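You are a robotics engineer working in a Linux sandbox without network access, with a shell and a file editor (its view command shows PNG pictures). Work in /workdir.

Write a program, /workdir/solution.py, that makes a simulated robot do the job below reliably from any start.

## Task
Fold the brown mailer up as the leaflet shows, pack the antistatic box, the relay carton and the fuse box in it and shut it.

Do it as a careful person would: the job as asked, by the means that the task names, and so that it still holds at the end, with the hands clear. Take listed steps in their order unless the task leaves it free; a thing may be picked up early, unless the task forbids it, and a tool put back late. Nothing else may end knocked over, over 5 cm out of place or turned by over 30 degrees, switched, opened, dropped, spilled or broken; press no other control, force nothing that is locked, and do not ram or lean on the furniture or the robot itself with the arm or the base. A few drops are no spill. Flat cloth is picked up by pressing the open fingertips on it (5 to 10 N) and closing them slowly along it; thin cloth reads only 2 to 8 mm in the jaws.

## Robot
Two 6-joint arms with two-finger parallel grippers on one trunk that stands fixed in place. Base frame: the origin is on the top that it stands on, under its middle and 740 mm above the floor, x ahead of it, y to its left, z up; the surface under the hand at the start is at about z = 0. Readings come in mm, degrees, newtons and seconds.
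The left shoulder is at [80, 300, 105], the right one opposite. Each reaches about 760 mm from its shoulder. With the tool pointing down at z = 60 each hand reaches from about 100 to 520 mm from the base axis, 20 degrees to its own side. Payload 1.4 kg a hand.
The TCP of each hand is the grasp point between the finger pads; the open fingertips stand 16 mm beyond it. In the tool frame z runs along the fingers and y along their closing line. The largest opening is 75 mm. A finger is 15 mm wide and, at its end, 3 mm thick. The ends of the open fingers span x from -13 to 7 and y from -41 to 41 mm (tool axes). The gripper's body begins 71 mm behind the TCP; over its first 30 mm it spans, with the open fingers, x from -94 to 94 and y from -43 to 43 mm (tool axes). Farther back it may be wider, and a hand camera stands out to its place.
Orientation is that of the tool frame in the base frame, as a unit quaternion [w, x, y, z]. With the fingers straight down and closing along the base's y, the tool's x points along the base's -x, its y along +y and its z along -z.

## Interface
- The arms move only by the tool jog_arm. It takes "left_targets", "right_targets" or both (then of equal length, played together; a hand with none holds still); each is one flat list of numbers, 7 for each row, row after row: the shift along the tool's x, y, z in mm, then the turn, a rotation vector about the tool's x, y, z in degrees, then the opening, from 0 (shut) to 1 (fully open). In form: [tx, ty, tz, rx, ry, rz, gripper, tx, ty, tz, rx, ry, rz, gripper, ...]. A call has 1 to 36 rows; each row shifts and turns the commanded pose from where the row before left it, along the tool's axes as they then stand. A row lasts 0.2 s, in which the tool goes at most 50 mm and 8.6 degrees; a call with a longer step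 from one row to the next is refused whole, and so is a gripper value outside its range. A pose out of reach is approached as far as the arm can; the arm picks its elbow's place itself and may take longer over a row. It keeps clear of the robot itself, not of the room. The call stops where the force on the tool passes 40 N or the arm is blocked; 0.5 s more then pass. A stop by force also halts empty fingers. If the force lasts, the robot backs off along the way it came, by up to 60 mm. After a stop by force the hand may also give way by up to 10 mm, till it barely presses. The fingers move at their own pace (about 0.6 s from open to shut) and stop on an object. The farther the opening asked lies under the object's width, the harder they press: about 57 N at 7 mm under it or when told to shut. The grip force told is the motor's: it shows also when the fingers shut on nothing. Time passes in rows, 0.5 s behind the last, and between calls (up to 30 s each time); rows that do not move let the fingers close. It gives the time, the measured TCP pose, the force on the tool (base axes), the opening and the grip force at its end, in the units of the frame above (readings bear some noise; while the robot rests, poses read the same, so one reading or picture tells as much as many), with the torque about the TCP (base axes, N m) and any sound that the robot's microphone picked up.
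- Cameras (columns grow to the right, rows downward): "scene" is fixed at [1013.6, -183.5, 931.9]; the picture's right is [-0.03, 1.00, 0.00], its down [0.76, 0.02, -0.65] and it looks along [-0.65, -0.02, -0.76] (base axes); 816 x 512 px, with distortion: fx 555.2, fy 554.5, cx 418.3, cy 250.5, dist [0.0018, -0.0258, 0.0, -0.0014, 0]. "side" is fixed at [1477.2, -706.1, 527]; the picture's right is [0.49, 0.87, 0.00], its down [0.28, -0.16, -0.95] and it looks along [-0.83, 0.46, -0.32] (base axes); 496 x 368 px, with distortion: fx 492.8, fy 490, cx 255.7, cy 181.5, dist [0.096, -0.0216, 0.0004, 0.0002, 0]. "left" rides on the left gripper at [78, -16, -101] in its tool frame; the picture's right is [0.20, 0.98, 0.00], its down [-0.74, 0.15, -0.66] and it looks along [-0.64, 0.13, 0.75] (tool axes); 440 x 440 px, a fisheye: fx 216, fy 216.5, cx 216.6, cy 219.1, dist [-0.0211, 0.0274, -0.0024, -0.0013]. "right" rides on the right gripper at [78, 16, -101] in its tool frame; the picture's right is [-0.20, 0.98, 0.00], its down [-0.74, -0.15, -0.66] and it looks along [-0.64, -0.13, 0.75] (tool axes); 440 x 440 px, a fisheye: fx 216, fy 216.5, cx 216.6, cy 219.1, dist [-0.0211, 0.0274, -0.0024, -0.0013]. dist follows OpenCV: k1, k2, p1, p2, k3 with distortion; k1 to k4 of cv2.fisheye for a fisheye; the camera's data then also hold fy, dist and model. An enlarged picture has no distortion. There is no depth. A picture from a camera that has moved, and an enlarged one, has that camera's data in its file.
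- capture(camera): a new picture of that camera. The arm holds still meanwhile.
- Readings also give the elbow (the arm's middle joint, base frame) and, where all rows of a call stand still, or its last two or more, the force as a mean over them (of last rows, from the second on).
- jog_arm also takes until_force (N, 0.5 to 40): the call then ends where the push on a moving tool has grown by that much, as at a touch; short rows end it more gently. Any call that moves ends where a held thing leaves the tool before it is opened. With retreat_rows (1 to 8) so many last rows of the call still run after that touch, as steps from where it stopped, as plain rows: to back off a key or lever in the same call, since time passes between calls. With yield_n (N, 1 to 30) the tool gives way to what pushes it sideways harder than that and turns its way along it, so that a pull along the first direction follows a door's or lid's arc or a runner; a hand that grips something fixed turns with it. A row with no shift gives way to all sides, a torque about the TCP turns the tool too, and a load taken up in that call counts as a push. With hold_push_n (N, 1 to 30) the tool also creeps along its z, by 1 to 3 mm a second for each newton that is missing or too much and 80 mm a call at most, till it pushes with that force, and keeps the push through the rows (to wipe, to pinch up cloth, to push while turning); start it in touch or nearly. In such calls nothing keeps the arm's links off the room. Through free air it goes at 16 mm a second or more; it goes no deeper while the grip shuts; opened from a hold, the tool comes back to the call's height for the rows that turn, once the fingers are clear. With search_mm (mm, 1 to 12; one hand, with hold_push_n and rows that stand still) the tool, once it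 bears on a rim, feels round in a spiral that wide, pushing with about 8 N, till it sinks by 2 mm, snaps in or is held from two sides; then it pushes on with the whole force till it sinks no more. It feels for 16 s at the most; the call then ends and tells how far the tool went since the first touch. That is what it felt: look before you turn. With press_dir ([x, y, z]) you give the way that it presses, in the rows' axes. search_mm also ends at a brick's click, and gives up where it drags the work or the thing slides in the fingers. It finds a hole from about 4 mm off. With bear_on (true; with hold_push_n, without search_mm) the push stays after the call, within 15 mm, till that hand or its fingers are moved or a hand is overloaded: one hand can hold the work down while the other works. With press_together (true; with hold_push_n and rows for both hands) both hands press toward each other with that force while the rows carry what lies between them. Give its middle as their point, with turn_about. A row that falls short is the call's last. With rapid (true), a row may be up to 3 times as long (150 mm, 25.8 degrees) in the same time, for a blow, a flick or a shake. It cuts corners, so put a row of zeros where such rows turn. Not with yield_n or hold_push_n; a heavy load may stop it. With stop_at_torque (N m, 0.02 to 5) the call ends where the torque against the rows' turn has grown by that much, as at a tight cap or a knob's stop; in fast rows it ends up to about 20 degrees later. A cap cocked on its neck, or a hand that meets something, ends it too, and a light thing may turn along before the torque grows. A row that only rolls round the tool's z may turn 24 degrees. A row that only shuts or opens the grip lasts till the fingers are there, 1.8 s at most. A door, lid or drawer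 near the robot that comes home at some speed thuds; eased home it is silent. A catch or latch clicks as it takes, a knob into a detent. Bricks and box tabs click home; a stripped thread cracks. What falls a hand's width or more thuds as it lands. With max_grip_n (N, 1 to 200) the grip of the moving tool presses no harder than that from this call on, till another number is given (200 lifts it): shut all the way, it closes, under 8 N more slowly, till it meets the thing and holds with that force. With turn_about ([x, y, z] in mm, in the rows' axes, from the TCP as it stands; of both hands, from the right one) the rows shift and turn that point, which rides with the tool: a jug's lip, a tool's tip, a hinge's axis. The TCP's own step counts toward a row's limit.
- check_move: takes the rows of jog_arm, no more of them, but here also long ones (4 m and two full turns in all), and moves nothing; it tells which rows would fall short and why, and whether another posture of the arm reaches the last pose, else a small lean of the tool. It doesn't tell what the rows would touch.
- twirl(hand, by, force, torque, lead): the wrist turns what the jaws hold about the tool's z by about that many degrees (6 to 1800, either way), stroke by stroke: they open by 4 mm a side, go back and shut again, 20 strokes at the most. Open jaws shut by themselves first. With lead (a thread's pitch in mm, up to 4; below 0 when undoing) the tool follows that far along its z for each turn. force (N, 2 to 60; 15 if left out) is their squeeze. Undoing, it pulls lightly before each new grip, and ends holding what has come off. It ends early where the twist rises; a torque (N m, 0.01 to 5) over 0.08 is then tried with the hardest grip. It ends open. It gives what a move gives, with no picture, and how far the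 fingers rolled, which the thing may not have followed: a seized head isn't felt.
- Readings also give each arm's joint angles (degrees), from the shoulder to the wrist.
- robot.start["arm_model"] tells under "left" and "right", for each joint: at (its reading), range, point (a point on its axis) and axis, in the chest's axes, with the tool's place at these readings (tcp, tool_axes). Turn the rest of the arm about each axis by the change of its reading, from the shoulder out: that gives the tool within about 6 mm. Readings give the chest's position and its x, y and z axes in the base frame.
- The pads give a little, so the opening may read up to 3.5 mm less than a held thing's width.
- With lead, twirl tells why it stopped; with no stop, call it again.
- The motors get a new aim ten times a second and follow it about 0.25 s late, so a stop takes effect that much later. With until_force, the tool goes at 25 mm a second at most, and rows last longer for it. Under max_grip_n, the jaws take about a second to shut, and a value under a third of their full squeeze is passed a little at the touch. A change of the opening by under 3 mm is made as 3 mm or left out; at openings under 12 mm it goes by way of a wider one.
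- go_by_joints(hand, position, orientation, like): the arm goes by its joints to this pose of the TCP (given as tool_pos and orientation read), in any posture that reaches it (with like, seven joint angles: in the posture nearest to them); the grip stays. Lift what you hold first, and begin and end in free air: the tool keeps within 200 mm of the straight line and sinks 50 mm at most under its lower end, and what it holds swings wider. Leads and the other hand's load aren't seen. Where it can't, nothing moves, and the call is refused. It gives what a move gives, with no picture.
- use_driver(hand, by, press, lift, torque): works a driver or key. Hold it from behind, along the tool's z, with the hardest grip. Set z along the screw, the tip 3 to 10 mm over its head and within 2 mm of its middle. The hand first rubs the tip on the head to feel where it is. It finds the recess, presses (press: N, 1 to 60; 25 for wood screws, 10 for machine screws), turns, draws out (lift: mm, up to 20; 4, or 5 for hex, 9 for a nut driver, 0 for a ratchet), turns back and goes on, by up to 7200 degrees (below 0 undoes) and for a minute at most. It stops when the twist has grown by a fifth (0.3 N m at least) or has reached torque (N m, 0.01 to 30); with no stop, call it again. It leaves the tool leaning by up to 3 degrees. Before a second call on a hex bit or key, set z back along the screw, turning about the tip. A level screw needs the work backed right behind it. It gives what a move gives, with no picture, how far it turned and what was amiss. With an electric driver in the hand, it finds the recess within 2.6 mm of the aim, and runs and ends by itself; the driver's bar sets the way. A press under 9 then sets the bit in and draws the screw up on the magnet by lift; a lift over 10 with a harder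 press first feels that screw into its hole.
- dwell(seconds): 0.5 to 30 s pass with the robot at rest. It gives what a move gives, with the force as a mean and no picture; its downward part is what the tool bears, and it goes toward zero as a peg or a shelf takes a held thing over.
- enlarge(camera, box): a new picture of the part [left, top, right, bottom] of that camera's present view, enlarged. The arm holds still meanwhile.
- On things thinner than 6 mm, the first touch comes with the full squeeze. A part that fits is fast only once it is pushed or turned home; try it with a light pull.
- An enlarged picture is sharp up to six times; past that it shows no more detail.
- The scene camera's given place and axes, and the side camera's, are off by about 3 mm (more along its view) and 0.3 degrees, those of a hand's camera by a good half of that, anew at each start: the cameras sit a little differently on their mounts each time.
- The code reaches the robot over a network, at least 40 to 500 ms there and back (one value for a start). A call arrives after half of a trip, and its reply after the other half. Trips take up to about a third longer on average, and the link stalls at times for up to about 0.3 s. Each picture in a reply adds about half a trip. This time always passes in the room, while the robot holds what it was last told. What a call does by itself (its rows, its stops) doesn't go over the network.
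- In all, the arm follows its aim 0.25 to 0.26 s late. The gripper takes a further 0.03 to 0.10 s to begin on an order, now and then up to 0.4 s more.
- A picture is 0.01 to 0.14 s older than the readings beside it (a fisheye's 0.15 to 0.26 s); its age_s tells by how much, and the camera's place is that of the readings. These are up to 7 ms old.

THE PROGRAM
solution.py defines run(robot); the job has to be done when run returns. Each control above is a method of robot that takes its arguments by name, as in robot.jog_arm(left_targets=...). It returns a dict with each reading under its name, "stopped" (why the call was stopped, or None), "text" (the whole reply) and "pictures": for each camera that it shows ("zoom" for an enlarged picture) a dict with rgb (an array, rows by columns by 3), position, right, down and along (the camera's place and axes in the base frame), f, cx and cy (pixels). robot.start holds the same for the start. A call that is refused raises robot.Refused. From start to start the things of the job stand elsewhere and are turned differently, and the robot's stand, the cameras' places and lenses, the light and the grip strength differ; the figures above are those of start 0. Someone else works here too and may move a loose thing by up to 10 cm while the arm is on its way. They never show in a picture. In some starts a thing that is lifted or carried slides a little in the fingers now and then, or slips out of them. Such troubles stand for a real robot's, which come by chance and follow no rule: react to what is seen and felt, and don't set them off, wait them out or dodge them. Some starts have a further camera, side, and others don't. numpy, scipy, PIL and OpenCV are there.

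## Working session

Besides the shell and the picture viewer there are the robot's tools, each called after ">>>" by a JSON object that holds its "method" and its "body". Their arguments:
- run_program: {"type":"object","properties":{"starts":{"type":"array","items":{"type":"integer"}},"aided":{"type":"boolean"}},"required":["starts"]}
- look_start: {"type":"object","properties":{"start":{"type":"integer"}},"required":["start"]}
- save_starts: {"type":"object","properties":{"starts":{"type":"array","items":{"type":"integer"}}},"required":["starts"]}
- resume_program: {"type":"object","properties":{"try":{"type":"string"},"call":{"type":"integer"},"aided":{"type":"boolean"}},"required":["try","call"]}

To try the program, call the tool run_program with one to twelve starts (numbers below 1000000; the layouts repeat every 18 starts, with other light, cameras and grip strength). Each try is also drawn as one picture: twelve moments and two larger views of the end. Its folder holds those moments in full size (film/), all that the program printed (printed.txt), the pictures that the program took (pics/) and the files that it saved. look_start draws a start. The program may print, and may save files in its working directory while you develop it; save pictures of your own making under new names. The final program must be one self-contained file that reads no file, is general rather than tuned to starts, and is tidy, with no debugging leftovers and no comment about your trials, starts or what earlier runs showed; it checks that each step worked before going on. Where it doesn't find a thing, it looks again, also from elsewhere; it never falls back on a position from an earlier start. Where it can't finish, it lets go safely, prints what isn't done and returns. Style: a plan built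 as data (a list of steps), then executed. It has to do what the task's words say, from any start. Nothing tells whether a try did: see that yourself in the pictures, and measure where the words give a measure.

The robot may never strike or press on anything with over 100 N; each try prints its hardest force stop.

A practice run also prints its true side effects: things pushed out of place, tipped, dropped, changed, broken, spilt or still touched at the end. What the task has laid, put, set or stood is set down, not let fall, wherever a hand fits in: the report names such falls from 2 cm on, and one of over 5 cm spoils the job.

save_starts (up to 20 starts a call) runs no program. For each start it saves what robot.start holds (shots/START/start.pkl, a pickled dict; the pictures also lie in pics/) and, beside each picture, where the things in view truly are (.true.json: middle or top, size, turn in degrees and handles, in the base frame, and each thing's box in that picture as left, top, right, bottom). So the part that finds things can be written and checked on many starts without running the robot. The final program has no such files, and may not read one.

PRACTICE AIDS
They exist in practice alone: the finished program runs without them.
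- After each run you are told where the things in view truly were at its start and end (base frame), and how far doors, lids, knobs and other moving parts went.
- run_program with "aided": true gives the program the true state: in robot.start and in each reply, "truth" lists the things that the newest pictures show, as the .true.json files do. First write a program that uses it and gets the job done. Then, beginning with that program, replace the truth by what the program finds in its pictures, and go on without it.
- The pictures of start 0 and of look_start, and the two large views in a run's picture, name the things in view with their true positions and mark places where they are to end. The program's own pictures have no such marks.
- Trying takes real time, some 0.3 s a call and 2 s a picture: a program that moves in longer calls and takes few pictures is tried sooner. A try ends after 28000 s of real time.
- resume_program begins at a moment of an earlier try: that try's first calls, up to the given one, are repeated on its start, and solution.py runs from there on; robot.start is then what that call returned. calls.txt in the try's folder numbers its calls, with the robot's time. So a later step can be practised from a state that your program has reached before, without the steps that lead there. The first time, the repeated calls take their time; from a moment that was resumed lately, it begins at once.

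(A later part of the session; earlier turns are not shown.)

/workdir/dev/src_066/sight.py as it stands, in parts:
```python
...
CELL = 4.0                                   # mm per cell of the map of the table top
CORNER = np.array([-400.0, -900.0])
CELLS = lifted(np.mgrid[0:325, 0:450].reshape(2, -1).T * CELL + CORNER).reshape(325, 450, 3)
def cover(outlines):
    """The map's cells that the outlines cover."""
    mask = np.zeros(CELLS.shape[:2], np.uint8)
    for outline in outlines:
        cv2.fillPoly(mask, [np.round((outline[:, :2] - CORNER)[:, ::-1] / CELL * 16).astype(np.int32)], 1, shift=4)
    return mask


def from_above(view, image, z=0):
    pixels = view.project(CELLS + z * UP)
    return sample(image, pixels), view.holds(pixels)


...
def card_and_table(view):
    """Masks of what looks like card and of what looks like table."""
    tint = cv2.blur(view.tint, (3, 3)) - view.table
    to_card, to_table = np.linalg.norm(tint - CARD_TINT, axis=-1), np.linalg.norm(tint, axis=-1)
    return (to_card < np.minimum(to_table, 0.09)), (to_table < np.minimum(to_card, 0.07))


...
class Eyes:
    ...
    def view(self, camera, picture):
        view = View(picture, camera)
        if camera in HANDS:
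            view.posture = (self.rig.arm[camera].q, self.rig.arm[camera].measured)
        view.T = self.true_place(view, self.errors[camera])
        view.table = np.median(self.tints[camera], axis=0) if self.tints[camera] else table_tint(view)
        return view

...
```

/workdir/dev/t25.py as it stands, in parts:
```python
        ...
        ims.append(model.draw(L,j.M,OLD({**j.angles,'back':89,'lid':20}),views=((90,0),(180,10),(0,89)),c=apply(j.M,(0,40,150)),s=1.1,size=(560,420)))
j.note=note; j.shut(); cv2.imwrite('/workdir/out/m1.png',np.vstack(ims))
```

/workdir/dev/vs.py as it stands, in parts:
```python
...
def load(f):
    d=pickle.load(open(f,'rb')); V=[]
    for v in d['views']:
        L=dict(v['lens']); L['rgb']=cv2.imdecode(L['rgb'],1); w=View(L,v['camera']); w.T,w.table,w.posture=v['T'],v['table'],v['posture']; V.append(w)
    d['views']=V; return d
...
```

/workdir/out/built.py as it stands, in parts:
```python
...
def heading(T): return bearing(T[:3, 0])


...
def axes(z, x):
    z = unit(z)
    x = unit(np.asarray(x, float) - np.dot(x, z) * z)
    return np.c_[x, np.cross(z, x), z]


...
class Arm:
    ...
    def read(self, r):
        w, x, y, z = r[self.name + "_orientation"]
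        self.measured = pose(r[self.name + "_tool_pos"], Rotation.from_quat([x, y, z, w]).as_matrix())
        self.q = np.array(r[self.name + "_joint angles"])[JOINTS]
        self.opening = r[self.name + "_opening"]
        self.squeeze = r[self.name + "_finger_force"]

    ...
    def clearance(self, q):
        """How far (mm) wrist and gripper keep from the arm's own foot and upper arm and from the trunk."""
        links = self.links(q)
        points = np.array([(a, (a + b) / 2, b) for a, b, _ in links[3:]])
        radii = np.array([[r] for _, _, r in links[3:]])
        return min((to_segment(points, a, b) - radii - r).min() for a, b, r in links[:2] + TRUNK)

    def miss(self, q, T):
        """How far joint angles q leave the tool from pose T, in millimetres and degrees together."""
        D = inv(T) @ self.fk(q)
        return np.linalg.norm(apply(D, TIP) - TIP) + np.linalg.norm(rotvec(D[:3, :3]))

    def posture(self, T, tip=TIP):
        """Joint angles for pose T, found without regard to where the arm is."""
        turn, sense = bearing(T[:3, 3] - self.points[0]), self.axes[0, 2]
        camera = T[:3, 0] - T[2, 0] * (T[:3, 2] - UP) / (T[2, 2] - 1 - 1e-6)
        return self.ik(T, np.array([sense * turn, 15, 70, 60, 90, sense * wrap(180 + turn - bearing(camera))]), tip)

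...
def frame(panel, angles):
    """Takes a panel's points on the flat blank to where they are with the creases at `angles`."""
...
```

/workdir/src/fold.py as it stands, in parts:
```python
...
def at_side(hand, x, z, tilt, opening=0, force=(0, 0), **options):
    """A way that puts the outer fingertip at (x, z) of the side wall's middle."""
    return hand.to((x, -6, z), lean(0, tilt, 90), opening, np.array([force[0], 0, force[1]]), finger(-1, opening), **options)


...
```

```bash
cd /workdir; sed -n '/^def pry/,/^def raise_back/p' dev/src_065/fold.py; for s in 18 19 20 21 22 23 24 25 26 27 28 29; do echo == $s; awk '/^#6 /{p=1} /^#7/{p=0} p' runs/065_start$s/out.txt | grep -E "pry (shut|37)|NOTE" | cut -c6-140 | head -6; done
```

```text
def pry(hand, edge, out, width, camera, angle):
    """Raise a flat flap: one fingertip pins it at its crease, the other takes its edge, and the hand tips over."""
    edge, out, camera = (np.array([*v, 0.0]) for v in (edge, out, camera))
    R = axes(-UP, camera)
    side = -np.sign(R[:, 1] @ out)

    def pinning(p, turn, opening, **options):
        return hand.way(at(p, rot(np.cross(out, UP) * turn) @ R, finger(side, opening)), **options)

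    pin, wide = edge - (width - 1.5) * out + 3 * UP, min(75, width + 9)
    hand.reach(pinning(pin + 100 * UP, -2, wide, grip=wide, straight=False), pinning(pin + 9 * UP, -2, wide))
    hand.go(pinning(pin, -3, wide), pinning(pin, -3, wide, force=-23 * UP, tip=finger(side, 34)), speed=50, still=2)
    hand.job.note("pry down", hand)
    opening = hand.grip(width - 16, 10, 5)
    hand.job.note("pry shut", hand)
    tip = finger(side, opening)
    pin = hand.tip(tip) * (1, 1, 0) + 3 * UP
    for turn in (10, angle):
        hand.go(pinning(pin, turn, opening, force=-14 * UP, tip=tip), speed=60, turn=30)
        hand.job.note(f"pry {turn}", hand)
    hand.grip(75, 200, 3)
    hand.go(pinning(pin + 7 * UP, angle, opening), pinning(pin + 47 * UP - 7 * out, angle, opening),
            pinning(pin + 107 * UP - 7 * out, 0, opening), speed=120)


def raise_back(hand, holder, angles):
== 18
pry shut c143 r(58,-107,-3) e(-2,-0,-4) o64.2 g11 F57.8,-139.2,-4.1/57.8,-75.0,-1.0  (-0.4,-4.1,0.7)
== 19
pry shut c178 l(58,-107,1) e(-2,-0,0) o64.8 g8 F58.4,-139.4,-0.2/58.1,-74.7,2.9  (0.2,-2.3,-0.2)
== 20
pry shut c193 l(57,-110,1) e(-3,-3,0) o61.9 g9 F57.2,-141.4,-0.5/56.9,-79.6,2.6  (0.5,-1.9,-0.7)
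pry shut c208 l(57,-109,1) e(-3,-2,0) o62.4 g10 F57.3,-140.5,-0.1/57.1,-78.2,2.9  (0.0,-1.4,0.2)
pry shut c223 l(57,-110,1) e(-3,-3,0) o70.8 g12 F56.7,-145.2,-0.5/56.8,-74.5,3.2  (-0.3,-0.6,0.0)
== 21
pry shut c208 l(58,-112,-4) e(-2,-5,-5) o51.6 g5 F57.8,-137.5,-4.7/57.6,-85.9,-3.0  (1.1,-2.9,-0.5)
pry shut c221 l(59,-113,-4) e(-1,-6,-5) o52.7 g3 F58.7,-139.6,-5.0/58.5,-86.9,-3.2  (0.5,-3.7,-0.2)
pry shut c236 l(57,-113,-3) e(-3,-6,-4) o51.0 g4 F57.7,-138.3,-4.1/57.2,-87.3,-2.4 T=0 (1.7,-3.5,-0.6)
== 22
pry shut c191 r(60,-110,1) e(-0,-2,-0) o63.4 g12 F60.1,-141.2,-0.8/59.6,-77.8,2.0  (-0.7,-5.1,0.5)
== 23
pry shut c194 r(58,-108,-4) e(-2,-1,-5) o61.5 g10 F57.9,-138.4,-5.0/57.6,-76.9,-2.2  (-0.1,-2.5,0.9)
== 24
pry shut c164 l(58,-110,-3) e(-2,-3,-4) o58.0 g10 F58.3,-139.4,-3.8/58.5,-81.5,-1.4  (2.3,-2.4,-0.4)
pry shut c179 l(56,-109,-2) e(-4,-2,-3) o62.4 g10 F56.1,-140.3,-3.5/56.1,-78.0,-0.9  (1.4,-2.9,-0.7)
== 25
pry shut c164 l(58,-110,-6) e(-2,-3,-7) o51.4 g9 F58.4,-136.0,-7.4/58.3,-84.7,-5.3  (1.0,-4.4,-0.7)
pry shut c176 l(58,-109,-6) e(-2,-2,-7) o52.5 g2 F58.4,-135.7,-7.3/58.1,-83.3,-5.2  (0.7,-4.0,-1.1)
pry shut c190 l(57,-111,-7) e(-3,-4,-8) o52.5 g4 F57.6,-137.1,-7.8/57.3,-84.7,-5.6  (1.4,-4.6,-0.8)
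== 26
pry shut c159 r(57,-109,-4) e(-3,-2,-5) o56.9 g8 F57.5,-137.8,-5.8/57.5,-80.9,-3.2  (0.3,-3.0,0.8)
E c160 stopped in row 3 (right hand): the force on the tool passed its limit at 40 N (the readings are from after the stop); the comman
pry shut c179 r(60,-110,-5) e(-0,-3,-6) o55.4 g9 F59.8,-137.6,-5.8/59.4,-82.2,-3.4  (-0.1,-2.6,0.6)
pry shut c194 r(57,-110,-4) e(-3,-3,-5) o55.4 g9 F57.3,-137.2,-5.4/57.0,-81.9,-3.1  (0.3,-3.1,0.2)
== 27
pry shut c182 r(56,-109,0) e(-4,-2,-1) o64.3 g12 F56.4,-140.8,-1.5/55.6,-76.6,1.7  (0.1,-2.1,0.1)
== 28
pry shut c178 l(57,-106,-2) e(-3,1,-3) o61.6 g10 F57.7,-137.2,-3.2/57.3,-75.7,-0.2  (1.9,-3.0,-0.7)
== 29
pry shut c184 r(60,-112,-3) e(-0,-5,-4) o54.5 g9 F60.1,-138.9,-4.0/59.5,-84.5,-1.6  (1.0,-2.9,0.2)
pry shut c197 r(59,-112,-3) e(-1,-5,-4) o53.6 g8 F59.0,-138.6,-4.4/58.5,-85.0,-2.1 W+=7 T=-1 (0.7,-3.2,-0.4)
pry shut c212 r(58,-110,-3) e(-2,-3,-4) o56.8 g11 F58.2,-138.0,-4.5/57.6,-81.3,-2.1 T=-1 (0.8,-2.6,0.1)
E c214 stopped in row 3 (right hand): the force on the tool passed its limit at 40 N (the readings are from after the stop); the comman
```

```bash
cd /workdir; ls runs/066_start34 runs/066_start34/film runs/066_start34/pics | head -80; cat runs/066_start34/calls.txt | cut -c1-120 | tail -5; ls dev; cat dev/sim.py | head -80
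```

```text
runs/066_start34:
calls.txt
film
film.png
look01.pkl
look02.pkl
look03.pkl
out.txt
pics
printed.txt
solution.py
step00.pkl

runs/066_start34/film:
00_0s.png
01_4s.png
02_26s.png
03_37s.png
04_49s.png
05_66s.png
06_77s.png
07_93s.png
08_104s.png
09_116s.png
10_136s.png
11_148s.png

runs/066_start34/pics:
000_left.json
000_left.png
000_right.json
000_right.png
000_scene.json
000_scene.png
000_side.json
000_side.png
001_scene.json
001_scene.png
003_left.json
003_left.png
004_right.json
004_right.png
005_scene.json
005_scene.png
007_left.json
007_left.png
008_right.json
008_right.png
009_scene.json
009_scene.png
011_left.json
011_left.png
012_right.json
012_right.png
013_scene.json
013_scene.png
014_zoom.json
014_zoom.png
015_zoom.json
015_zoom.png
018_right.json
018_right.png
043_right.json
043_right.png
120 143.8 s jog_arm
121 145.2 s jog_arm
122 146.0 s jog_arm
123 146.8 s jog_arm
124 147.6 s jog_arm
__pycache__
build.py
cal1.py
cal2.py
cam.py
core.py
dp.py
dry.py
ed.py
flat.py
geo0.py
gt.py
id1.py
kin.py
lab.py
model.py
montage.py
o.sh
ops.py
rig.py
s1.py
s2.py
s3.py
sim.py
slim.py
src_062
src_065
src_066
states.pkl
steps.py
t1.py
t10.py
t11.py
t2.py
t20.py
t21.py
t22.py
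t23.py
t24.py
t25.py
t26.py
t3.py
t30.py
t31.py
t32.py
t4.py
t5.py
t6.py
t7.py
t8.py
t9.py
tap.py
vs.py
z.sh
"""offline: perfect arms and perfect sight; reports clearances with the detailed hull model"""
import sys,time,copy; sys.path[:0]=['/workdir/src']; sys.path.append('/workdir/dev')
from plan import *; import gt, model
np.set_printoptions(suppress=True,precision=1,linewidth=200)
OLD=lambda A:{k.replace('front ear','fear').replace('back ear','bear'):v for k,v in A.items()}
LOW=[]
class Fake:
    class Refused(Exception): pass
    def __init__(s,n): s.start=gt.start(n); s.t=0; s.width=2
    def jog_arm(s,**kw):
        r=dict(stopped=None,text='')
        for h in HANDS:
            if h+'_targets' in kw:
                R=np.reshape(kw[h+'_targets'],(-1,7)); n=len(R)
                if np.linalg.norm(R[:,:3],axis=1).max()>50 or np.linalg.norm(R[:,3:6],axis=1).max()>8.6: print('  ROW TOO LONG',np.linalg.norm(R[:,:3],axis=1).max(),np.linalg.norm(R[:,3:6],axis=1).max())
            a=s.job.rig.arm[h]; q=a.goal-a.offset; T=a.fk(q); x,y,z,w=Rotation.from_matrix(T[:3,:3]).as_quat()
            r.update({h+'_tool_pos':list(T[:3,3]),h+'_orientation':[w,x,y,z],h+'_joint angles':list(np.insert(q,2,0)),h+'_opening':max(a.grip,s.width),h+'_finger_force':14})
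        s.t+=0.2*n+0.6; return r
class Sim(Job):
    def __init__(s,n,report=True,jitter=0):
        f=Fake(n); f.job=s; Job.__init__(s,f); s.n=n; s.packing=False; s.report=report; s.trace={h:[] for h in HANDS}; s.count=0; s.tag=''; s.jit=jitter
        for h in HANDS:
            def row(q,bend,grip,a=s.rig.arm[h],h=h): s.trace[h].append((q,grip)); return Arm.row(a,q,bend,grip)
            s.rig.arm[h].row=row
        s.rig.move=s.move; s.eyes.capture=lambda c:s.v; s.eyes.enlarge=lambda *a:None; s.eyes.calibrate=lambda v,M:s.M
        s.v=s.eyes.view('scene',f.start['pictures']['scene']); s.T=gt.truth(n)
    def spot(s,item,views,z=0,near=None):
        if item.T is None: x,y,z,a=s.T[item.name]; item.T=place(x+s.jit*np.random.randn(),y+s.jit*np.random.randn(),a)
        return True
    def side(s,h): Job.side(s,h); s.locks[h.side]=2
    def pick(s,item,*a): s.rig.robot.width=item.size[1]; Job.pick(s,item,*a)
    def put(s,*a): Job.put(s,*a); s.rig.robot.width=2
    def measure(s,views,expected): s.angles.update(expected); return True
    def look(s,expected=None): s.angles.update(expected or {}); Job.look(s,expected)
    def note(s,tag,*a):
        s.tag=tag; w=tag.split(); k=a[0].side if a else ''
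        if w[0]=='tuck': s.angles['tuck']=min(57,int(w[1]))
        if w[0]=='start': s.angles['wing'+k]=35
        if w[0]=='pinch' and s.stage==2: s.angles['lid']=-15
        if w[0]=='wing': s.angles['wing'+k]=min(90,int(w[1])+30)
        if w[0]=='front' and w[1]!='ear': s.angles['front']=min(90,int(w[1])+5)
        if w[1:2]==['ear']: s.angles[w[0]+' ear'+k]=min(77,int(w[2])+10)
        if w[0]=='back' and w[1]!='ear': s.angles.update(back=int(w[1]),lid=int(w[2]))
        if w[0]=='lid' and len(w)>1: s.angles['lid']=int(w[1])
        if w[0]=='wall': s.angles['front']=90
        if w[0]=='raise' and not is_rolled(s.angles,'-' if k=='+' else '+'): s.angles['front']=68
        if w[0]=='raise': s.angles['outer'+k]=50
        if w[0]=='in': s.rig.robot.width=8.5
        if w[0]=='again': s.angles.update({'outer'+k:90,'top'+k:80,'inner'+k:100})
    def move(s,**kw):
        for h in HANDS: s.trace[h].clear()
        Rig.move(s.rig,**kw); s.count+=1
        if not s.report or s.M is None: return
        A=s.rig.arm; n=max(map(len,s.trace.values())); I=sorted({*range(0,n,2),n-1}); P={h:{i:model.parts(h,*(s.trace[h][i] if s.trace[h] else (A[h].goal,A[h].grip))) for i in I} for h in HANDS}
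        for h in HANDS:
            if h not in kw: continue
            LOW.extend((s.stage,*p,s.count) for i in I for nm,H,T in P[h][i] if nm not in('foot','upper') for p in model.tf(T,H.P) if p[2]<27 and s.stage>=0 and not s.packing)
            free=any(not w.straight for w in kw[h]); o=[]; other=P['left' if h=='right' else 'right']; shape=OLD(s.angles)
            for name,fn,lim in(('card',lambda i:model.card(P[h][i],s.M,shape,skip=('tipP','tipM')),8 if free else 0),('floor',lambda i:model.floor(P[h][i]),10),('own',lambda i:model.own(P[h][i]),25),('other',lambda i:model.gap(P[h][i],other[i]+model.MAST),22)):
                v,i=min((fn(i),i) for i in I)
                if v[0]<lim: o.append(f'{name}{v}@{i+1}/{n}')
            w=kw[h][-1]
            if w.T is not None:
                F=A[h].fk(A[h].goal); e=np.linalg.norm(rotvec((inv(w.T)@F)[:3,:3])); d=np.linalg.norm(apply(F,w.tip)-apply(w.T,w.tip))
                if e>5 or d>1.5: o.append(f'off {e:.0f}deg {d:.0f}mm q={A[h].goal.round()}')
            if o: print(f'  [{s.count} {s.tag}]',h[0],'FREE' if free else '',' '.join(o).replace("'",''))
import job as JOB
FB=JOB.find_blank
def play(n,first=0,last=99,report=True,jitter=0):
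    JOB.find_blank=FB; j=Sim(n,report and first==0,jitter); j.survey(); P=make_plan(j); JOB.find_blank=lambda v:(None,0)
    for i,st in enumerate(P[:last+1]):
        j.report=report and i>=first; j.rig.robot.width=60 if st.act is pry else 2; j.tag=''; j.packing=st.name.startswith('pack')
        if j.report: print(i,st.name,f't={j.rig.robot.t:.0f}')
        carry_out(j,st)
    return j
if __name__=='__main__': play(*map(int,sys.argv[1:]))
```

View /workdir/runs/066_start34/film.png

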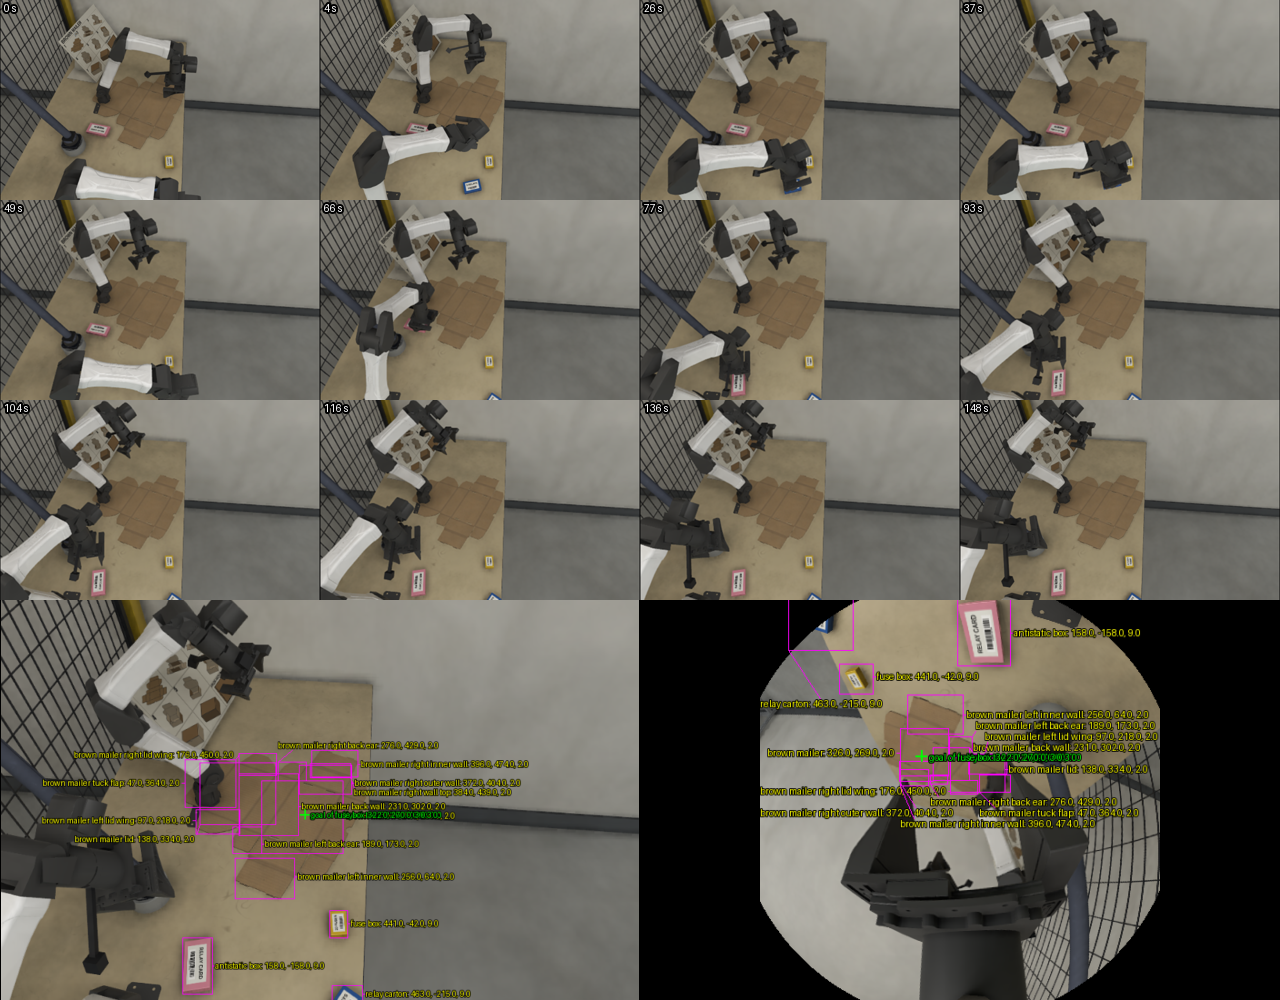

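```bash
cd /workdir; export OMP_NUM_THREADS=1 OPENBLAS_NUM_THREADS=1; grep -n "CELL\|def cover\|def front_part\|def find_table" -A0 src/sight.py; sed -n '/^CELL/,/^def find_blank/p' src/sight.py; cat > dev/t40.py <<'E'
import sys; sys.path[:0]=['/workdir/dev','/workdir/src']
from tap import *
j=pickle.load(open(f'/workdir/runs/{sys.argv[1]}/step00.pkl','rb'))
print(j.table.round(), j.M[:2,3], heading(j.M), [(p[:2,3],heading(p)) for p in j.places])
for it,(x,y,a) in zip(j.items,((158,-158,0),(463,-215,45),(441,-42,98))): print(it.name,it.T[:2,3])
import matplotlib
E
python3 dev/t40.py 066_start34
```

```text
47:CELL = 4.0                                   # mm per cell of the map of the table top
--
49:CELLS = lifted(np.mgrid[0:325, 0:450].reshape(2, -1).T * CELL + CORNER).reshape(325, 450, 3)
--
52:def cover(outlines):
--
54:    mask = np.zeros(CELLS.shape[:2], np.uint8)
--
56:        cv2.fillPoly(mask, [np.round((outline[:, :2] - CORNER)[:, ::-1] / CELL * 16).astype(np.int32)], 1, shift=4)
--
61:    pixels = view.project(CELLS + z * UP)
--
68:    table = card = np.hypot(CELLS[..., 0] - 250, CELLS[..., 1]) < 550
--
85:def find_table(views):
--
93:    cells = CELLS[np.isin(labels, large)][:, :2].astype(np.float32)
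--
97:def front_part(table, margin):
--
115:        outline = apply(place(0, 0, yaw), lifted(BLANK))[:, 1::-1] / CELL + 95
--
120:            best = (scores[cell] / inside.sum(), place(*CELLS[cell][:2], yaw))
--
133:        allowed *= np.linalg.norm(CELLS[..., :2] - near[:2], axis=-1) < 160
--
135:    cv2.circle(ring, (30, 30), int(radius / CELL) + 12, -1, -1)
136:    cv2.circle(ring, (30, 30), int(radius / CELL) + 2, 1, -1)
--
139:    if scores[cell] * CELL ** 2 < 0.08 * item.size[0] * item.size[1]:
--
141:    centre, reach = CELLS[cell] + z * UP, radius + 25
CELL = 4.0                                   # mm per cell of the map of the table top
CORNER = np.array([-400.0, -900.0])
CELLS = lifted(np.mgrid[0:325, 0:450].reshape(2, -1).T * CELL + CORNER).reshape(325, 450, 3)


def cover(outlines):
    """The map's cells that the outlines cover."""
    mask = np.zeros(CELLS.shape[:2], np.uint8)
    for outline in outlines:
        cv2.fillPoly(mask, [np.round((outline[:, :2] - CORNER)[:, ::-1] / CELL * 16).astype(np.int32)], 1, shift=4)
    return mask


def from_above(view, image, z=0):
    pixels = view.project(CELLS + z * UP)
    return sample(image, pixels), view.holds(pixels)


def table_tint(view, M=None):
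    """The table's tint in this picture: of two common tints that lie the card's tint apart (on the blank M, if given)."""
    tint, seen = from_above(view, cv2.blur(view.tint, (3, 3)))
    table = card = np.hypot(CELLS[..., 0] - 250, CELLS[..., 1]) < 550
    if M is not None:
        card = cover([apply(M, lifted(BLANK))]) > 0
        table = ~card & (cv2.dilate(card.astype(np.uint8), np.ones((41, 41))) > 0)
    bins = np.arange(-0.7, 0.5, 0.01)
    table, card = (cv2.GaussianBlur(np.histogram2d(*(tint[seen & where] - d).T, (bins, bins))[0], (0, 0), 1.5)
                   for where, d in ((table, 0), (card, CARD_TINT)))
    return bins[list(np.unravel_index(np.argmax(table * card), table.shape))] + 0.005


def card_and_table(view):
    """Masks of what looks like card and of what looks like table."""
    tint = cv2.blur(view.tint, (3, 3)) - view.table
    to_card, to_table = np.linalg.norm(tint - CARD_TINT, axis=-1), np.linalg.norm(tint, axis=-1)
    return (to_card < np.minimum(to_table, 0.09)), (to_table < np.minimum(to_card, 0.07))


def find_table(views):
    """The corners of the least rectangle round what the views show of the table."""
    mask = 0
    for view in views:
        table, seen = from_above(view, card_and_table(view)[1].astype(np.float32))
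        mask = mask | cv2.morphologyEx(((table > 0.5) & seen).astype(np.uint8), cv2.MORPH_OPEN, np.ones((7, 7)))
    _, labels, stats, _ = cv2.connectedComponentsWithStats(mask)
    large = 1 + np.flatnonzero(stats[1:, cv2.CC_STAT_AREA] > 500)
    cells = CELLS[np.isin(labels, large)][:, :2].astype(np.float32)
    return cv2.boxPoints(cv2.minAreaRect(cells)) if len(cells) else None


def front_part(table, margin):
    """The table less a margin along its rear edges, behind which the room may stand close."""
    corners = np.array(table, float)
    for i in range(4):
        out = unit((table[i] + table[i - 1]) / 2 - table.mean(0))
        corners[[i, i - 1]] -= margin * out * (out[0] < -0.3)
    return corners


def find_blank(views):
[[-224. -248.]
 [ 500. -248.]
 [ 500.  880.]
 [-224.  880.]] [329.8 269. ] 70.93860279685252 [(array([388.,  65.]), np.float64(82.0)), (array([290.,  32.]), np.float64(90.0)), (array([365.,  35.]), np.float64(90.0))]
antistatic box [85.9 99.1]
relay carton [ 380.3 -152. ]
fuse box [442.3 -39.4]Traceback (most recent call last):
  File "/workdir/dev/t40.py", line 6, in <module>
    import matplotlib
ModuleNotFoundError: No module named 'matplotlib'
```

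View /workdir/runs/066_start34/pics/013_scene.png

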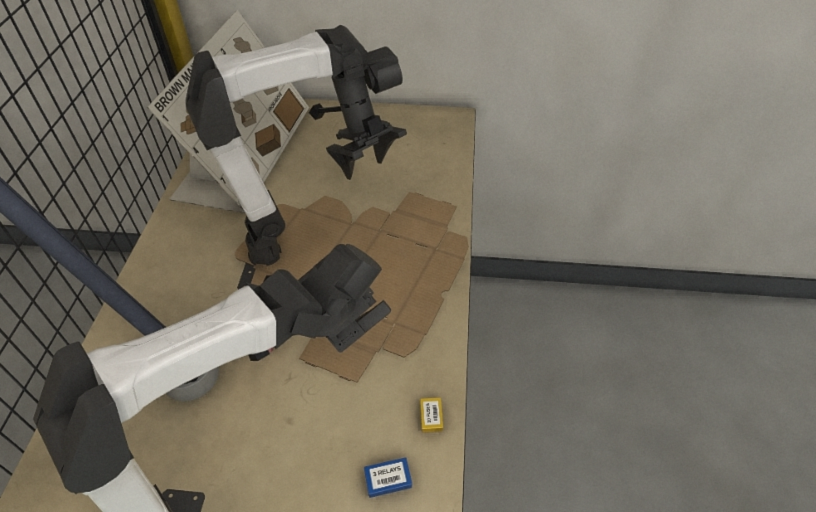

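```bash
cd /workdir; export OMP_NUM_THREADS=1 OPENBLAS_NUM_THREADS=1; sed -n '1,46p;104,281p' src/sight.py; ls shots; cat dev/gt.py
```

```text
from shape import *


# ---------------------------------------------------------------- seeing

class View:
    """A picture, and the place T of the camera that took it."""

    def __init__(self, picture, camera):
        self.lens, self.camera = picture, camera
        self.given = self.T = pose(picture["position"], np.c_[picture["right"], picture["down"], picture["along"]])
        self.log = np.log(cv2.GaussianBlur(picture["rgb"].astype(np.float32), (0, 0), 0.7) + 4)
        self.tint = self.log[..., [0, 2]] - self.log[..., [1]]
        self.size = np.array(self.log.shape[1::-1])

    def project(self, P, T=None):
        T, lens = self.T if T is None else T, self.lens
        x, y, z = np.moveaxis((np.asarray(P, float) - T[:3, 3]) @ T[:3, :3], -1, 0)
        if lens.get("model") == "fisheye":
            r, k = np.hypot(x, y) + 1e-9, lens["dist"]
            a = np.arctan2(r, z)
            u, v = np.array([x, y]) / r * a * (1 + k[0] * a ** 2 + k[1] * a ** 4 + k[2] * a ** 6 + k[3] * a ** 8)
        else:
            u, v = np.clip(np.array([x, y]) / np.maximum(z, 1e-3), -1.8, 1.8)
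            if lens.get("model") == "radial":
                k, r = lens["dist"], u * u + v * v
                g = 1 + k[0] * r + k[1] * r ** 2 + k[4] * r ** 3
                u, v = u * g + 2 * k[2] * u * v + k[3] * (r + 2 * u * u), v * g + k[2] * (r + 2 * v * v) + 2 * k[3] * u * v
        return np.stack([lens["f"] * u + lens["cx"], lens.get("fy", lens["f"]) * v + lens["cy"]], -1)

    def holds(self, pixels, margin=0):
        circle = self.lens.get("model") != "fisheye" or np.linalg.norm(pixels - (self.lens["cx"], self.lens["cy"]), axis=-1) < 232 - margin
        return ((pixels >= margin) & (pixels <= self.size - 1 - margin)).all(-1) & circle

    def scale(self, P):
        """Pixels per millimetre at P."""
        return self.lens["f"] / np.linalg.norm(P - self.T[:3, 3], axis=-1)


def sample(image, pixels):
    pixels = np.asarray(pixels, np.float32)
    grid = pixels if pixels.ndim == 3 else pixels[None]
    values = cv2.remap(image, grid[..., 0].copy(), grid[..., 1].copy(), cv2.INTER_LINEAR, borderMode=cv2.BORDER_REPLICATE)
    return values if pixels.ndim == 3 else values[0]




def find_blank(views):
    """The pose of the flat blank whose outline best parts card from table, and the share of it that is seen."""
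    votes = 0
    for view in views:
        card, table = card_and_table(view)
        vote, seen = from_above(view, card.astype(np.float32) - table)
        votes = votes + vote * seen
    votes, best = np.clip(votes, -1, 1).astype(np.float32), (0, None)
    for yaw in range(0, 360, 3):
        outline = apply(place(0, 0, yaw), lifted(BLANK))[:, 1::-1] / CELL + 95
        inside = cv2.fillPoly(np.zeros((191, 191), np.float32), [np.round(outline * 16).astype(np.int32)], 1, shift=4)
        scores = cv2.filter2D(votes, -1, 2 * inside - cv2.dilate(inside, np.ones((13, 13))), borderType=cv2.BORDER_CONSTANT)
        cell = np.unravel_index(np.argmax(scores), scores.shape)
        if scores[cell] / inside.sum() > best[0]:
            best = (scores[cell] / inside.sum(), place(*CELLS[cell][:2], yaw))
    return best[1], best[0]


def find_item(view, item, table, z=0, near=None):
    """The pose of an item lying at height z, and the misfit (mm) of its outline; None if it isn't seen."""
    tint = view.tint - view.table
    share = tint @ item.tint / (item.tint @ item.tint)
    stray = np.abs(tint @ [-item.tint[1], item.tint[0]]) / (item.tint @ item.tint)
    mask = ((share > 0.5) & (stray < 0.15 + 0.2 * share)).astype(np.uint8)
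    above, seen = from_above(view, mask.astype(np.float32), z + item.size[2])
    allowed = seen * cover([table])
    if near is not None:
        allowed *= np.linalg.norm(CELLS[..., :2] - near[:2], axis=-1) < 160
    radius, ring = np.hypot(*item.size[:2]) / 2, np.zeros((61, 61), np.float32)
    cv2.circle(ring, (30, 30), int(radius / CELL) + 12, -1, -1)
    cv2.circle(ring, (30, 30), int(radius / CELL) + 2, 1, -1)
    scores = cv2.filter2D(above * seen, -1, ring) * cv2.erode(allowed, np.ones((7, 7)))
    cell = np.unravel_index(np.argmax(scores), scores.shape)
    if scores[cell] * CELL ** 2 < 0.08 * item.size[0] * item.size[1]:
        return None
    centre, reach = CELLS[cell] + z * UP, radius + 25
    around = view.project([centre + (reach * cos(a), reach * sin(a), h) for a in range(0, 360, 30) for h in (0, 18)])
    mask = mask * cv2.fillPoly(np.zeros_like(mask), [cv2.convexHull(np.round(around).astype(np.int32))], 1)
    _, labels, stats, _ = cv2.connectedComponentsWithStats(mask)
    areas = stats[1:, cv2.CC_STAT_AREA]
    pixels = np.argwhere(np.isin(labels, 1 + np.flatnonzero(areas > 0.1 * areas.max())))[:, ::-1]
    ways = np.array([(cos(a), sin(a)) for a in range(0, 360, 10)])
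    extent, scale = (pixels @ ways.T).max(0) + 0.3, view.scale(centre)
    posed = lambda x: pose(z * UP) @ place(*x)
    misfit = lambda x: ((view.project(apply(posed(x), item.corners)) @ ways.T).max(0) - extent) / scale
    fit = min((least_squares(misfit, [*centre[:2], yaw], max_nfev=20) for yaw in (0, 45, 90, 135)), key=lambda f: f.cost)
    return posed(fit.x), np.sqrt(np.mean(fit.fun ** 2))


RIM, RIM_NORMALS = along(BLANK, 6)


def match_blank(view, T, reach):
    """Points of the flat blank's rim, as camera T (mailer frame) sees it, with the nearest step from card to table."""
    faces_camera = ((T[:2, 3] - RIM) * RIM_NORMALS).sum(1) > 0
    points = lifted(RIM, np.where(faces_camera, 0, 3))
    pixels = view.project(points, T)
    side = view.project(points + lifted(RIM_NORMALS[:, ::-1] * (-1, 1)), T) - pixels
    side /= np.linalg.norm(side, axis=1, keepdims=True) + 1e-9
    out = side[:, ::-1] * (1, -1)
    out *= np.sign(((view.project(points + lifted(RIM_NORMALS), T) - pixels) * out).sum(1, keepdims=True))
    steps = np.arange(-reach - 4, reach + 4.1, 0.5)
    lines = pixels[:, None] + steps[:, None] * out[:, None]
    log = np.mean([sample(view.log, lines + k * side[:, None]) for k in (-2, 0, 2)], axis=0)
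    tint = log[..., [0, 2]] - log[..., [1]] - view.table
    card = tint @ CARD_TINT / (CARD_TINT @ CARD_TINT)
    slope = lambda a: gaussian_filter1d(a, 2, axis=1, order=1) * 2
    strength = (np.clip(slope(log[..., 1]), -0.05, 0.2) - 0.6 * slope(card))[:, 8:-8]
    strength *= (card[:, 2:-14] > 0.55) & (np.linalg.norm(tint[:, 16:], axis=-1) < 0.09)
    best, each = np.clip(strength.argmax(1), 1, strength.shape[1] - 2), np.arange(len(points))
    before, peak, after = (strength[each, best + k] for k in (-1, 0, 1))
    shift = steps[8 + best] + 0.25 * np.clip((before - after) / (before - 2 * peak + after - 1e-9), -2, 2)
    good = (peak > 0.06) & (peak >= np.maximum(before, after)) & view.holds(pixels, 6)
    return points[good], (pixels + shift[:, None] * out)[good], out[good]


def nudge(x):
    return pose(x[:3], rot(x[3:]))


def sight_blank(view, M, doubt):
    """The camera's pose in the frame of the flat blank and its covariance, from a guess `doubt` degrees off."""
    card, table = card_and_table(view)
    votes, guess = card.astype(np.float32) - table, inv(M) @ view.T
    inner, outer = lifted(RIM - 7 * RIM_NORMALS), lifted(RIM + 7 * RIM_NORMALS)

    def agreement(T):
        a, b = view.project(inner, T), view.project(outer, T)
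        return np.sum(np.maximum(sample(votes, a), 0) * np.maximum(-sample(votes, b), 0) * view.holds(a))

    turns = np.linspace(-doubt, doubt, 13)
    guess = max((guess @ pose(R=rot([a, b, c])) for a in turns for b in turns for c in turns[2:-2:2]), key=agreement)
    x, prior = np.zeros(6), np.array([15, 15, 15, 4, 4, 4])
    for reach in (12, 9, 6, 4, 3, 3):
        points, pixels, out = match_blank(view, guess @ nudge(x), reach)
        if len(points) < 50:
            return None
        misfit = lambda x: np.r_[((view.project(points, guess @ nudge(x)) - pixels) * out).sum(1), x / prior]
        fit = least_squares(misfit, x, loss="cauchy", f_scale=max(0.6, reach / 5), max_nfev=12)
        x = fit.x
    if np.sum(np.abs(fit.fun[:-6]) < 1) < 50:
        return None
    return guess @ nudge(x), 9 * np.linalg.inv(fit.jac.T @ fit.jac)


class Eyes:
    """The cameras, and what has been learnt of their true places and of the arms' true joint angles."""

    def __init__(self, rig):
        self.rig, self.pictures = rig, rig.robot.start["pictures"]
        self.fixed = [c for c in ("scene", "side") if c in self.pictures]
        self.errors = {c: np.zeros(12 if c in HANDS else 6) for c in (*HANDS, *self.fixed)}
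        self.tints, self.sightings, self.blanks = {c: [] for c in self.errors}, [], []

    def true_place(self, view, error):
        if view.camera in HANDS:
            arm, (q, tool) = self.rig.arm[view.camera], view.posture
            return arm.fk(q + error[6:]) @ inv(arm.fk(q)) @ view.given @ nudge(error[:6])
        p = self.pictures[view.camera]
        given = pose(p["position"], np.c_[p["right"], p["down"], p["along"]])
        return given @ nudge(error) @ inv(given) @ view.given

    def view(self, camera, picture):
        view = View(picture, camera)
        if camera in HANDS:
            view.posture = (self.rig.arm[camera].q, self.rig.arm[camera].measured)
        view.T = self.true_place(view, self.errors[camera])
        view.table = np.median(self.tints[camera], axis=0) if self.tints[camera] else table_tint(view)
        return view

    def capture(self, camera):
        return self.view(camera, self.rig.robot.capture(camera=camera)["pictures"][camera])

    def enlarge(self, camera, points):
        """An enlarged view of a fixed camera that takes in the given points; None if it doesn't see them."""
        whole = self.view(camera, self.pictures[camera])
        pixels = whole.project(points)
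        low, high = np.maximum(pixels.min(0) - 6, 0), np.minimum(pixels.max(0) + 6, whole.size)
        if (high - low).min() < 24:
            return None
        reply = self.rig.robot.enlarge(camera=camera, box=[int(v) for v in (*low, *high)])
        return self.view(camera, reply["pictures"]["zoom"])

    def calibrate(self, views, M):
        """Fit cameras, joint offsets and the blank's pose to these views of it and to the earlier ones."""
        self.blanks.append([*M[:2, 3], heading(M)])
        for view in views:
            view.table = table_tint(view, M)
            sighting = sight_blank(view, M, 2 if view.camera in self.fixed else 8)
            if sighting:
                self.tints[view.camera].append(view.table)
                slack = np.diag([0.7, 0.7, 0.7, 0.2, 0.2, 0.2]) * (view.camera in HANDS)
                weights = np.linalg.cholesky(np.linalg.inv(sighting[1] + slack ** 2)).T
                self.sightings.append((view, len(self.blanks) - 1, sighting[0], weights))
        spread = np.concatenate([[1.5] * 3 + [0.2] * 3 + [0.8, 0.8, 0.8, 2.5, 2.5, 3] if c in HANDS else [3, 3, 8, 0.3, 0.3, 0.3]
                                 for c in self.errors])
        cuts = np.cumsum([len(e) for e in self.errors.values()])

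        def misfit(x):
            *errors, blanks = np.split(x, cuts)
            errors, rows = dict(zip(self.errors, errors)), [x[:len(spread)] / spread]
            for view, blank, T, weights in self.sightings:
                D = inv(place(*blanks[3 * blank:3 * blank + 3]) @ T) @ self.true_place(view, errors[view.camera])
                rows.append(weights @ np.r_[D[:3, 3], rotvec(D[:3, :3])])
            return np.concatenate(rows)

        fit = least_squares(misfit, np.concatenate([*self.errors.values(), *self.blanks]), loss="soft_l1", f_scale=2, max_nfev=25)
        *errors, blanks = np.split(fit.x, cuts)
        self.errors, self.blanks = dict(zip(self.errors, errors)), list(blanks.reshape(-1, 3))
        self.misfit = fit.fun[len(spread):].reshape(-1, 6)
        for h in HANDS:
            self.rig.arm[h].correct(self.errors[h][6:])
        for view in views:
            view.T = self.true_place(view, self.errors[view.camera])
            view.table = np.median(self.tints[view.camera] or [view.table], axis=0)
        return place(*self.blanks[-1])
0
1
10
11
12
13
14
15
16
17
2
3
4
5
6
7
8
9
import json,glob,pickle,numpy as np
ITEM={'antistatic box':'pink','relay carton':'blue','fuse box':'yellow'}
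def truth(s):
    o={}
    for f in glob.glob(f'/workdir/shots/{s}/pics/*.true.json'):
        t=json.load(open(f)); t=t['things'] if isinstance(t,dict) else t
        for x in t:
            if x['name']=='brown mailer' or x['name'] in ITEM: o[x['name']]=(*x['centre'],x['yaw'])
    return o
def start(s): return pickle.load(open(f'/workdir/shots/{s}/start.pkl','rb'))
```

```bash
cd /workdir; export OMP_NUM_THREADS=1 OPENBLAS_NUM_THREADS=1; cat > dev/t40.py <<'E'
import sys; sys.path[:0]=['/workdir/dev','/workdir/src']
from tap import *
import sight
def mask_of(view,reach):
    table, seen = from_above(view, card_and_table(view)[1].astype(np.float32))
    m=((table>0.5)&seen&(np.linalg.norm((CELLS-view.T[:3,3])[...,:2],axis=-1)<reach)).astype(np.uint8)
    return cv2.morphologyEx(m,cv2.MORPH_OPEN,np.ones((7,7)))
tiles=[]
for run,s in [('065',s) for s in range(24,30)]+[('066',s) for s in range(30,42)]:
    j=pickle.load(open(f'/workdir/runs/{run}_start{s}/step00.pkl','rb')); E=j.eyes
    img=np.zeros(CELLS.shape,np.uint8); img[cover([j.table])>0]=(90,0,0)
    for h in HANDS:
        arm=j.rig.arm[h]; arm.read(j.rig.robot.start); v=E.view(h,E.pictures[h]); m=mask_of(v,420)
        img[...,1]|=m*200
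    if 'side' in E.pictures: img[...,2]=mask_of(E.view('side',E.pictures['side']),5000)*200
    cv2.polylines(img,[np.round((j.table-CORNER)[:,::-1]/CELL).astype(np.int32)],True,(255,255,255))
    img=np.ascontiguousarray(img[::-1,::-1][:,10:-10]); cv2.putText(img,str(s%18),(5,20),0,0.7,(255,255,255)); tiles.append(img)
cv2.imwrite('out/m1.png',cv2.resize(np.vstack([np.hstack(tiles[i:i+6]) for i in range(0,18,6)]),None,fx=0.6,fy=0.6,interpolation=cv2.INTER_AREA))
E
python3 dev/t40.py
```

```text
(no output)
```

View /workdir/out/m1.png

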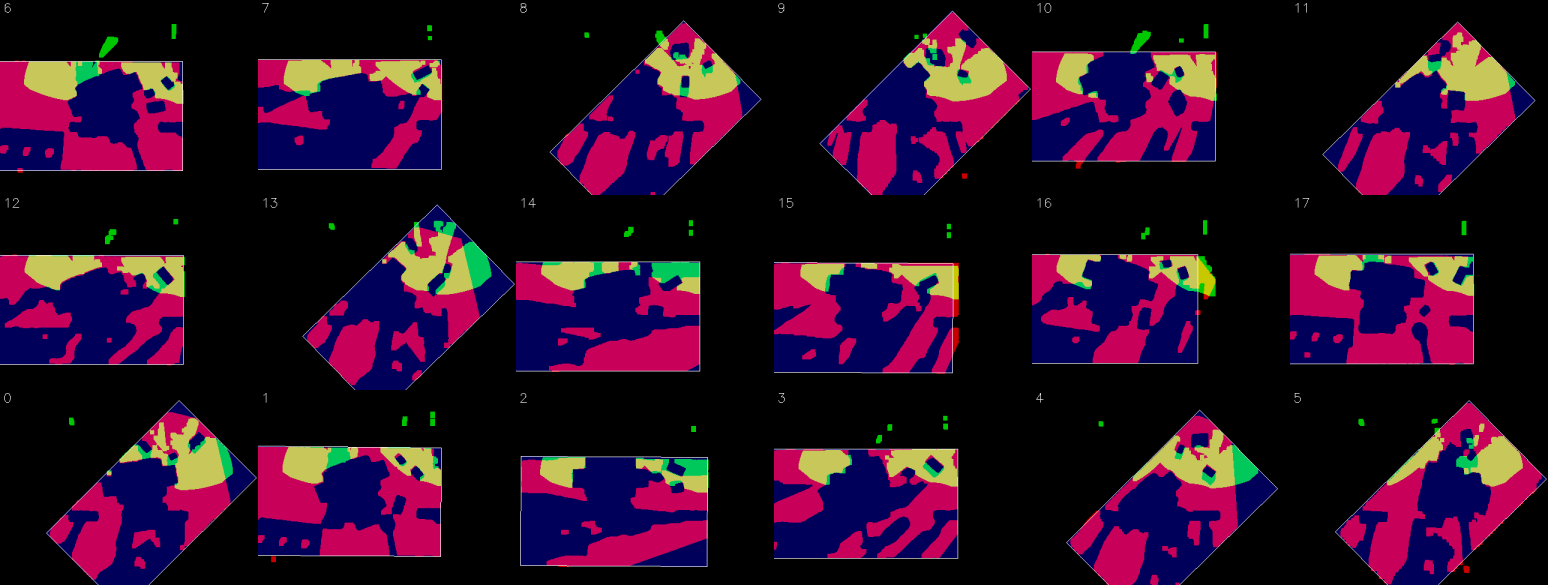

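```bash
cd /workdir; export OMP_NUM_THREADS=1 OPENBLAS_NUM_THREADS=1; cat > dev/t41.py <<'E'
import sys; sys.path[:0]=['/workdir/dev','/workdir/src']
from tap import *
for s in (30,32,33,36,40):
    j=pickle.load(open(f'/workdir/runs/066_start{s}/step13.pkl','rb')); h=j.near; a=h.arm
    T=frame("front", {"front": 80}) @ at((65, -109, 1.5), axes((-sin(30), cos(30), 0), (1, 0, 0)))
    w=h.way(T); q=a.posture(w.T); print(s,h.name,'q',q,'read',q-a.offset,'miss',a.miss(q,w.T).round(1),'clear',a.clearance(q).round(), 'off',a.offset)
    f=j.far; w=at_side(f,92,69,34,32); q=f.arm.posture(w.T); print('   roller',q,'miss',f.arm.miss(q,w.T).round(1),'clear',f.arm.clearance(q).round(),'off',f.arm.offset)
print(a.limits.T)
E
python3 dev/t41.py; awk '/^#9/{p=1} /^#13/{p=0} p' runs/066_start30/out.txt | cut -c1-170
```

```text
30 left q [ 17.5  35.8  73.4  67.4  58.7 -64.2] read [ 17.   36.5  72.7  68.8  59.3 -62.4] miss 0.0 clear 187.0 off [ 0.5 -0.7  0.7 -1.4 -0.6 -1.8]
   roller [20.4 29.  86.8 53.8 57.4 18.8] miss 0.0 clear 160.0 off [-0.8  0.5 -0.4  2.1  0.3 -2.5]
32 left q [ 19.9  37.5  70.7  69.4  58.6 -65.9] read [ 20.   37.6  70.3  70.6  60.  -66.9] miss 0.0 clear 185.0 off [-0.  -0.2  0.4 -1.2 -1.4  1. ]
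   roller [19.3 22.8 96.1 49.1 58.  21.9] miss 0.0 clear 161.0 off [-0.4  0.2 -0.1 -0.4 -0.2 -1.9]
33 left q [ 19.2  40.1  66.4  71.9  58.6 -67.5] read [ 19.9  39.9  65.8  68.8  59.8 -69.1] miss 0.0 clear 182.0 off [-0.7  0.2  0.6  3.1 -1.2  1.6]
   roller [19.3 24.2 94.1 49.2 58.1 22.8] miss 0.0 clear 165.0 off [-0.5  0.5  0.3  3.3 -1.3 -1.5]
36 right q [ 19.1  36.7  72.   68.5  58.6 -65.3] read [ 18.3  37.2  71.8  69.8  56.5 -67.6] miss 0.0 clear 204.0 off [ 0.8 -0.5  0.2 -1.3  2.1  2.3]
   roller [19.7 24.8 93.2 50.6 57.8 20.8] miss 0.0 clear 161.0 off [-0.9 -0.1  0.3 -0.6 -2.  -4.5]
40 right q [ 19.7  37.4  70.9  69.9  58.6 -67. ] read [ 19.2  37.7  70.   71.4  58.3 -67.4] miss 0.0 clear 203.0 off [ 0.5 -0.3  0.9 -1.5  0.3  0.4]
   roller [19.9 22.  97.3 47.9 58.2 23.4] miss 0.0 clear 163.0 off [ 1.   0.2 -0.  -0.6  2.7 -0.1]
[[-148.  -88.    2.  -88.    2. -118.]
 [ 173.  118.  175.   88.  178.  118.]]
#9 fold a back ear in c228 t=384
   . back ear 0 c236 r(157,72,22) e(4,-15,-6) o0.0 g29 N17/2 B=85 BE-=15 (1.0,-0.2,-0.9)
   . back ear 50 c237 r(138,31,33) e(-1,-9,-4) o0.0 g29 N17/3 B=85 BE-=56 (1.0,-0.2,-0.9)
   . back ear 110 c238 r(94,21,37) e(-1,-5,-2) o0.0 g30 N17/4 BE-=102 (1.0,-0.2,-0.9)
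   . back ear 170 c239 r(61,55,29) e(-0,-3,-6) o0.0 g29 N18/3 BE-=166 (1.0,-0.2,-0.9)
 look14 0.84 t=417 M=(369,40,92) moved(0.9,-2.2,0.1) err(-0.1,-2.0,1.0) BE-=87[84]
#10 fold a front ear in c249 t=417
   . front ear 0 c257 r(150,-71,30) e(-1,2,-8) o0.0 g39 N18/7 FE-=2 (0.2,2.0,-1.0)
   . front ear 50 c258 r(138,-41,31) e(-2,-5,-5) o0.0 g38 N18/4 FE-=42 (0.2,2.0,-1.0)
   . front ear 110 c259 r(95,-31,32) e(-1,-10,-4) o0.0 g39 N19/1 FE-=109 (0.2,2.0,-1.0)
   . front ear 170 c260 r(67,-52,34) e(6,0,-2) o0.0 g39 N19/8 F=81 FE-=155 FE+=-32 (2.0,-1.1,1.0)
 look15 0.87 t=450 M=(371,43,94) moved(2.2,-2.0,1.5) err(0.2,-0.9,0.4) FE-=81[82]
#11 pry up a side panel c270 t=450
   . pry both c275 r(223,-38,-3) e(-0,-3,-5) o74.5 g0 F260.5,-38.4,-4.8/186.1,-38.5,-2.0 N2/19  (-0.2,0.9,-0.4)
   . pry down c276 r(224,-39,-3) e(1,-0,-0) o74.9 g0 F261.9,-38.7,-4.5/187.0,-38.9,-2.3 N2/19  (-0.2,0.9,-0.4)
   . pry shut c277 r(222,-39,-4) e(-1,-1,-0) o64.8 g12 F254.2,-39.3,-4.9/189.5,-39.5,-2.5 N1/20  (-1.2,1.0,-0.4)
   . pry 12 c278 r(219,-39,3) e(-3,1,0) o64.8 g11 F250.6,-38.8,8.2/186.6,-38.8,-1.3 N1/17 I-=11 (-1.2,1.0,-0.4)
   . pry 42 c279 r(209,-43,18) e(-6,-3,-1) o64.8 g10 F235.5,-43.0,36.0/182.3,-42.3,-1.0 N1/22 I-=37 (-0.2,-0.1,0.6)
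 look16 0.86 t=477 M=(375,44,95) moved(1.5,-3.8,1.1) err(-0.1,-1.6,0.5) I-=12[12]
#12 stand a side panel up c286 t=477
   . in c296 r(219,-13,18) e(1,-7,-3) o0.0 g41 N21/1 O-=6 t-=5 I-=21 (0.1,0.6,-0.5)
   . raise 18 c297 r(213,-13,30) e(1,-7,-3) o0.0 g41 N21/1 O-=10 t-=6 I-=22 (0.1,0.6,-0.5)
   . raise 28 c298 r(205,-13,48) e(2,-7,-2) o0.0 g41 N21/3 O-=18 t-=7 I-=23 (0.1,0.6,-0.5)
   . raise 40 c299 r(192,-13,66) e(2,-7,-2) o0.0 g41 N21/6 O-=30 t-=7 I-=23 (0.1,0.6,-0.5)
   . raise 55 c300 r(171,-13,82) e(2,-7,-5) o0.0 g41 N19/4 O-=44 t-=7 I-=23 (0.1,0.6,-0.5)
   . raise 75 c301 r(138,-14,100) e(2,-8,-3) o0.0 g41 N20/7 O-=65 t-=7 I-=22 (0.1,0.6,-0.5)
   . raise 95 c302 r(101,-13,104) e(1,-7,-1) o0.0 g41 N20/2 FE-=89 O-=86 t-=6 I-=22 BE-=89 (0.1,0.6,-0.5)
 look17 0.83 t=511 M=(374,46,95) moved(1.4,0.2,-0.0) err(1.3,-0.3,0.5) O-=38[39] I-=19[15]
```

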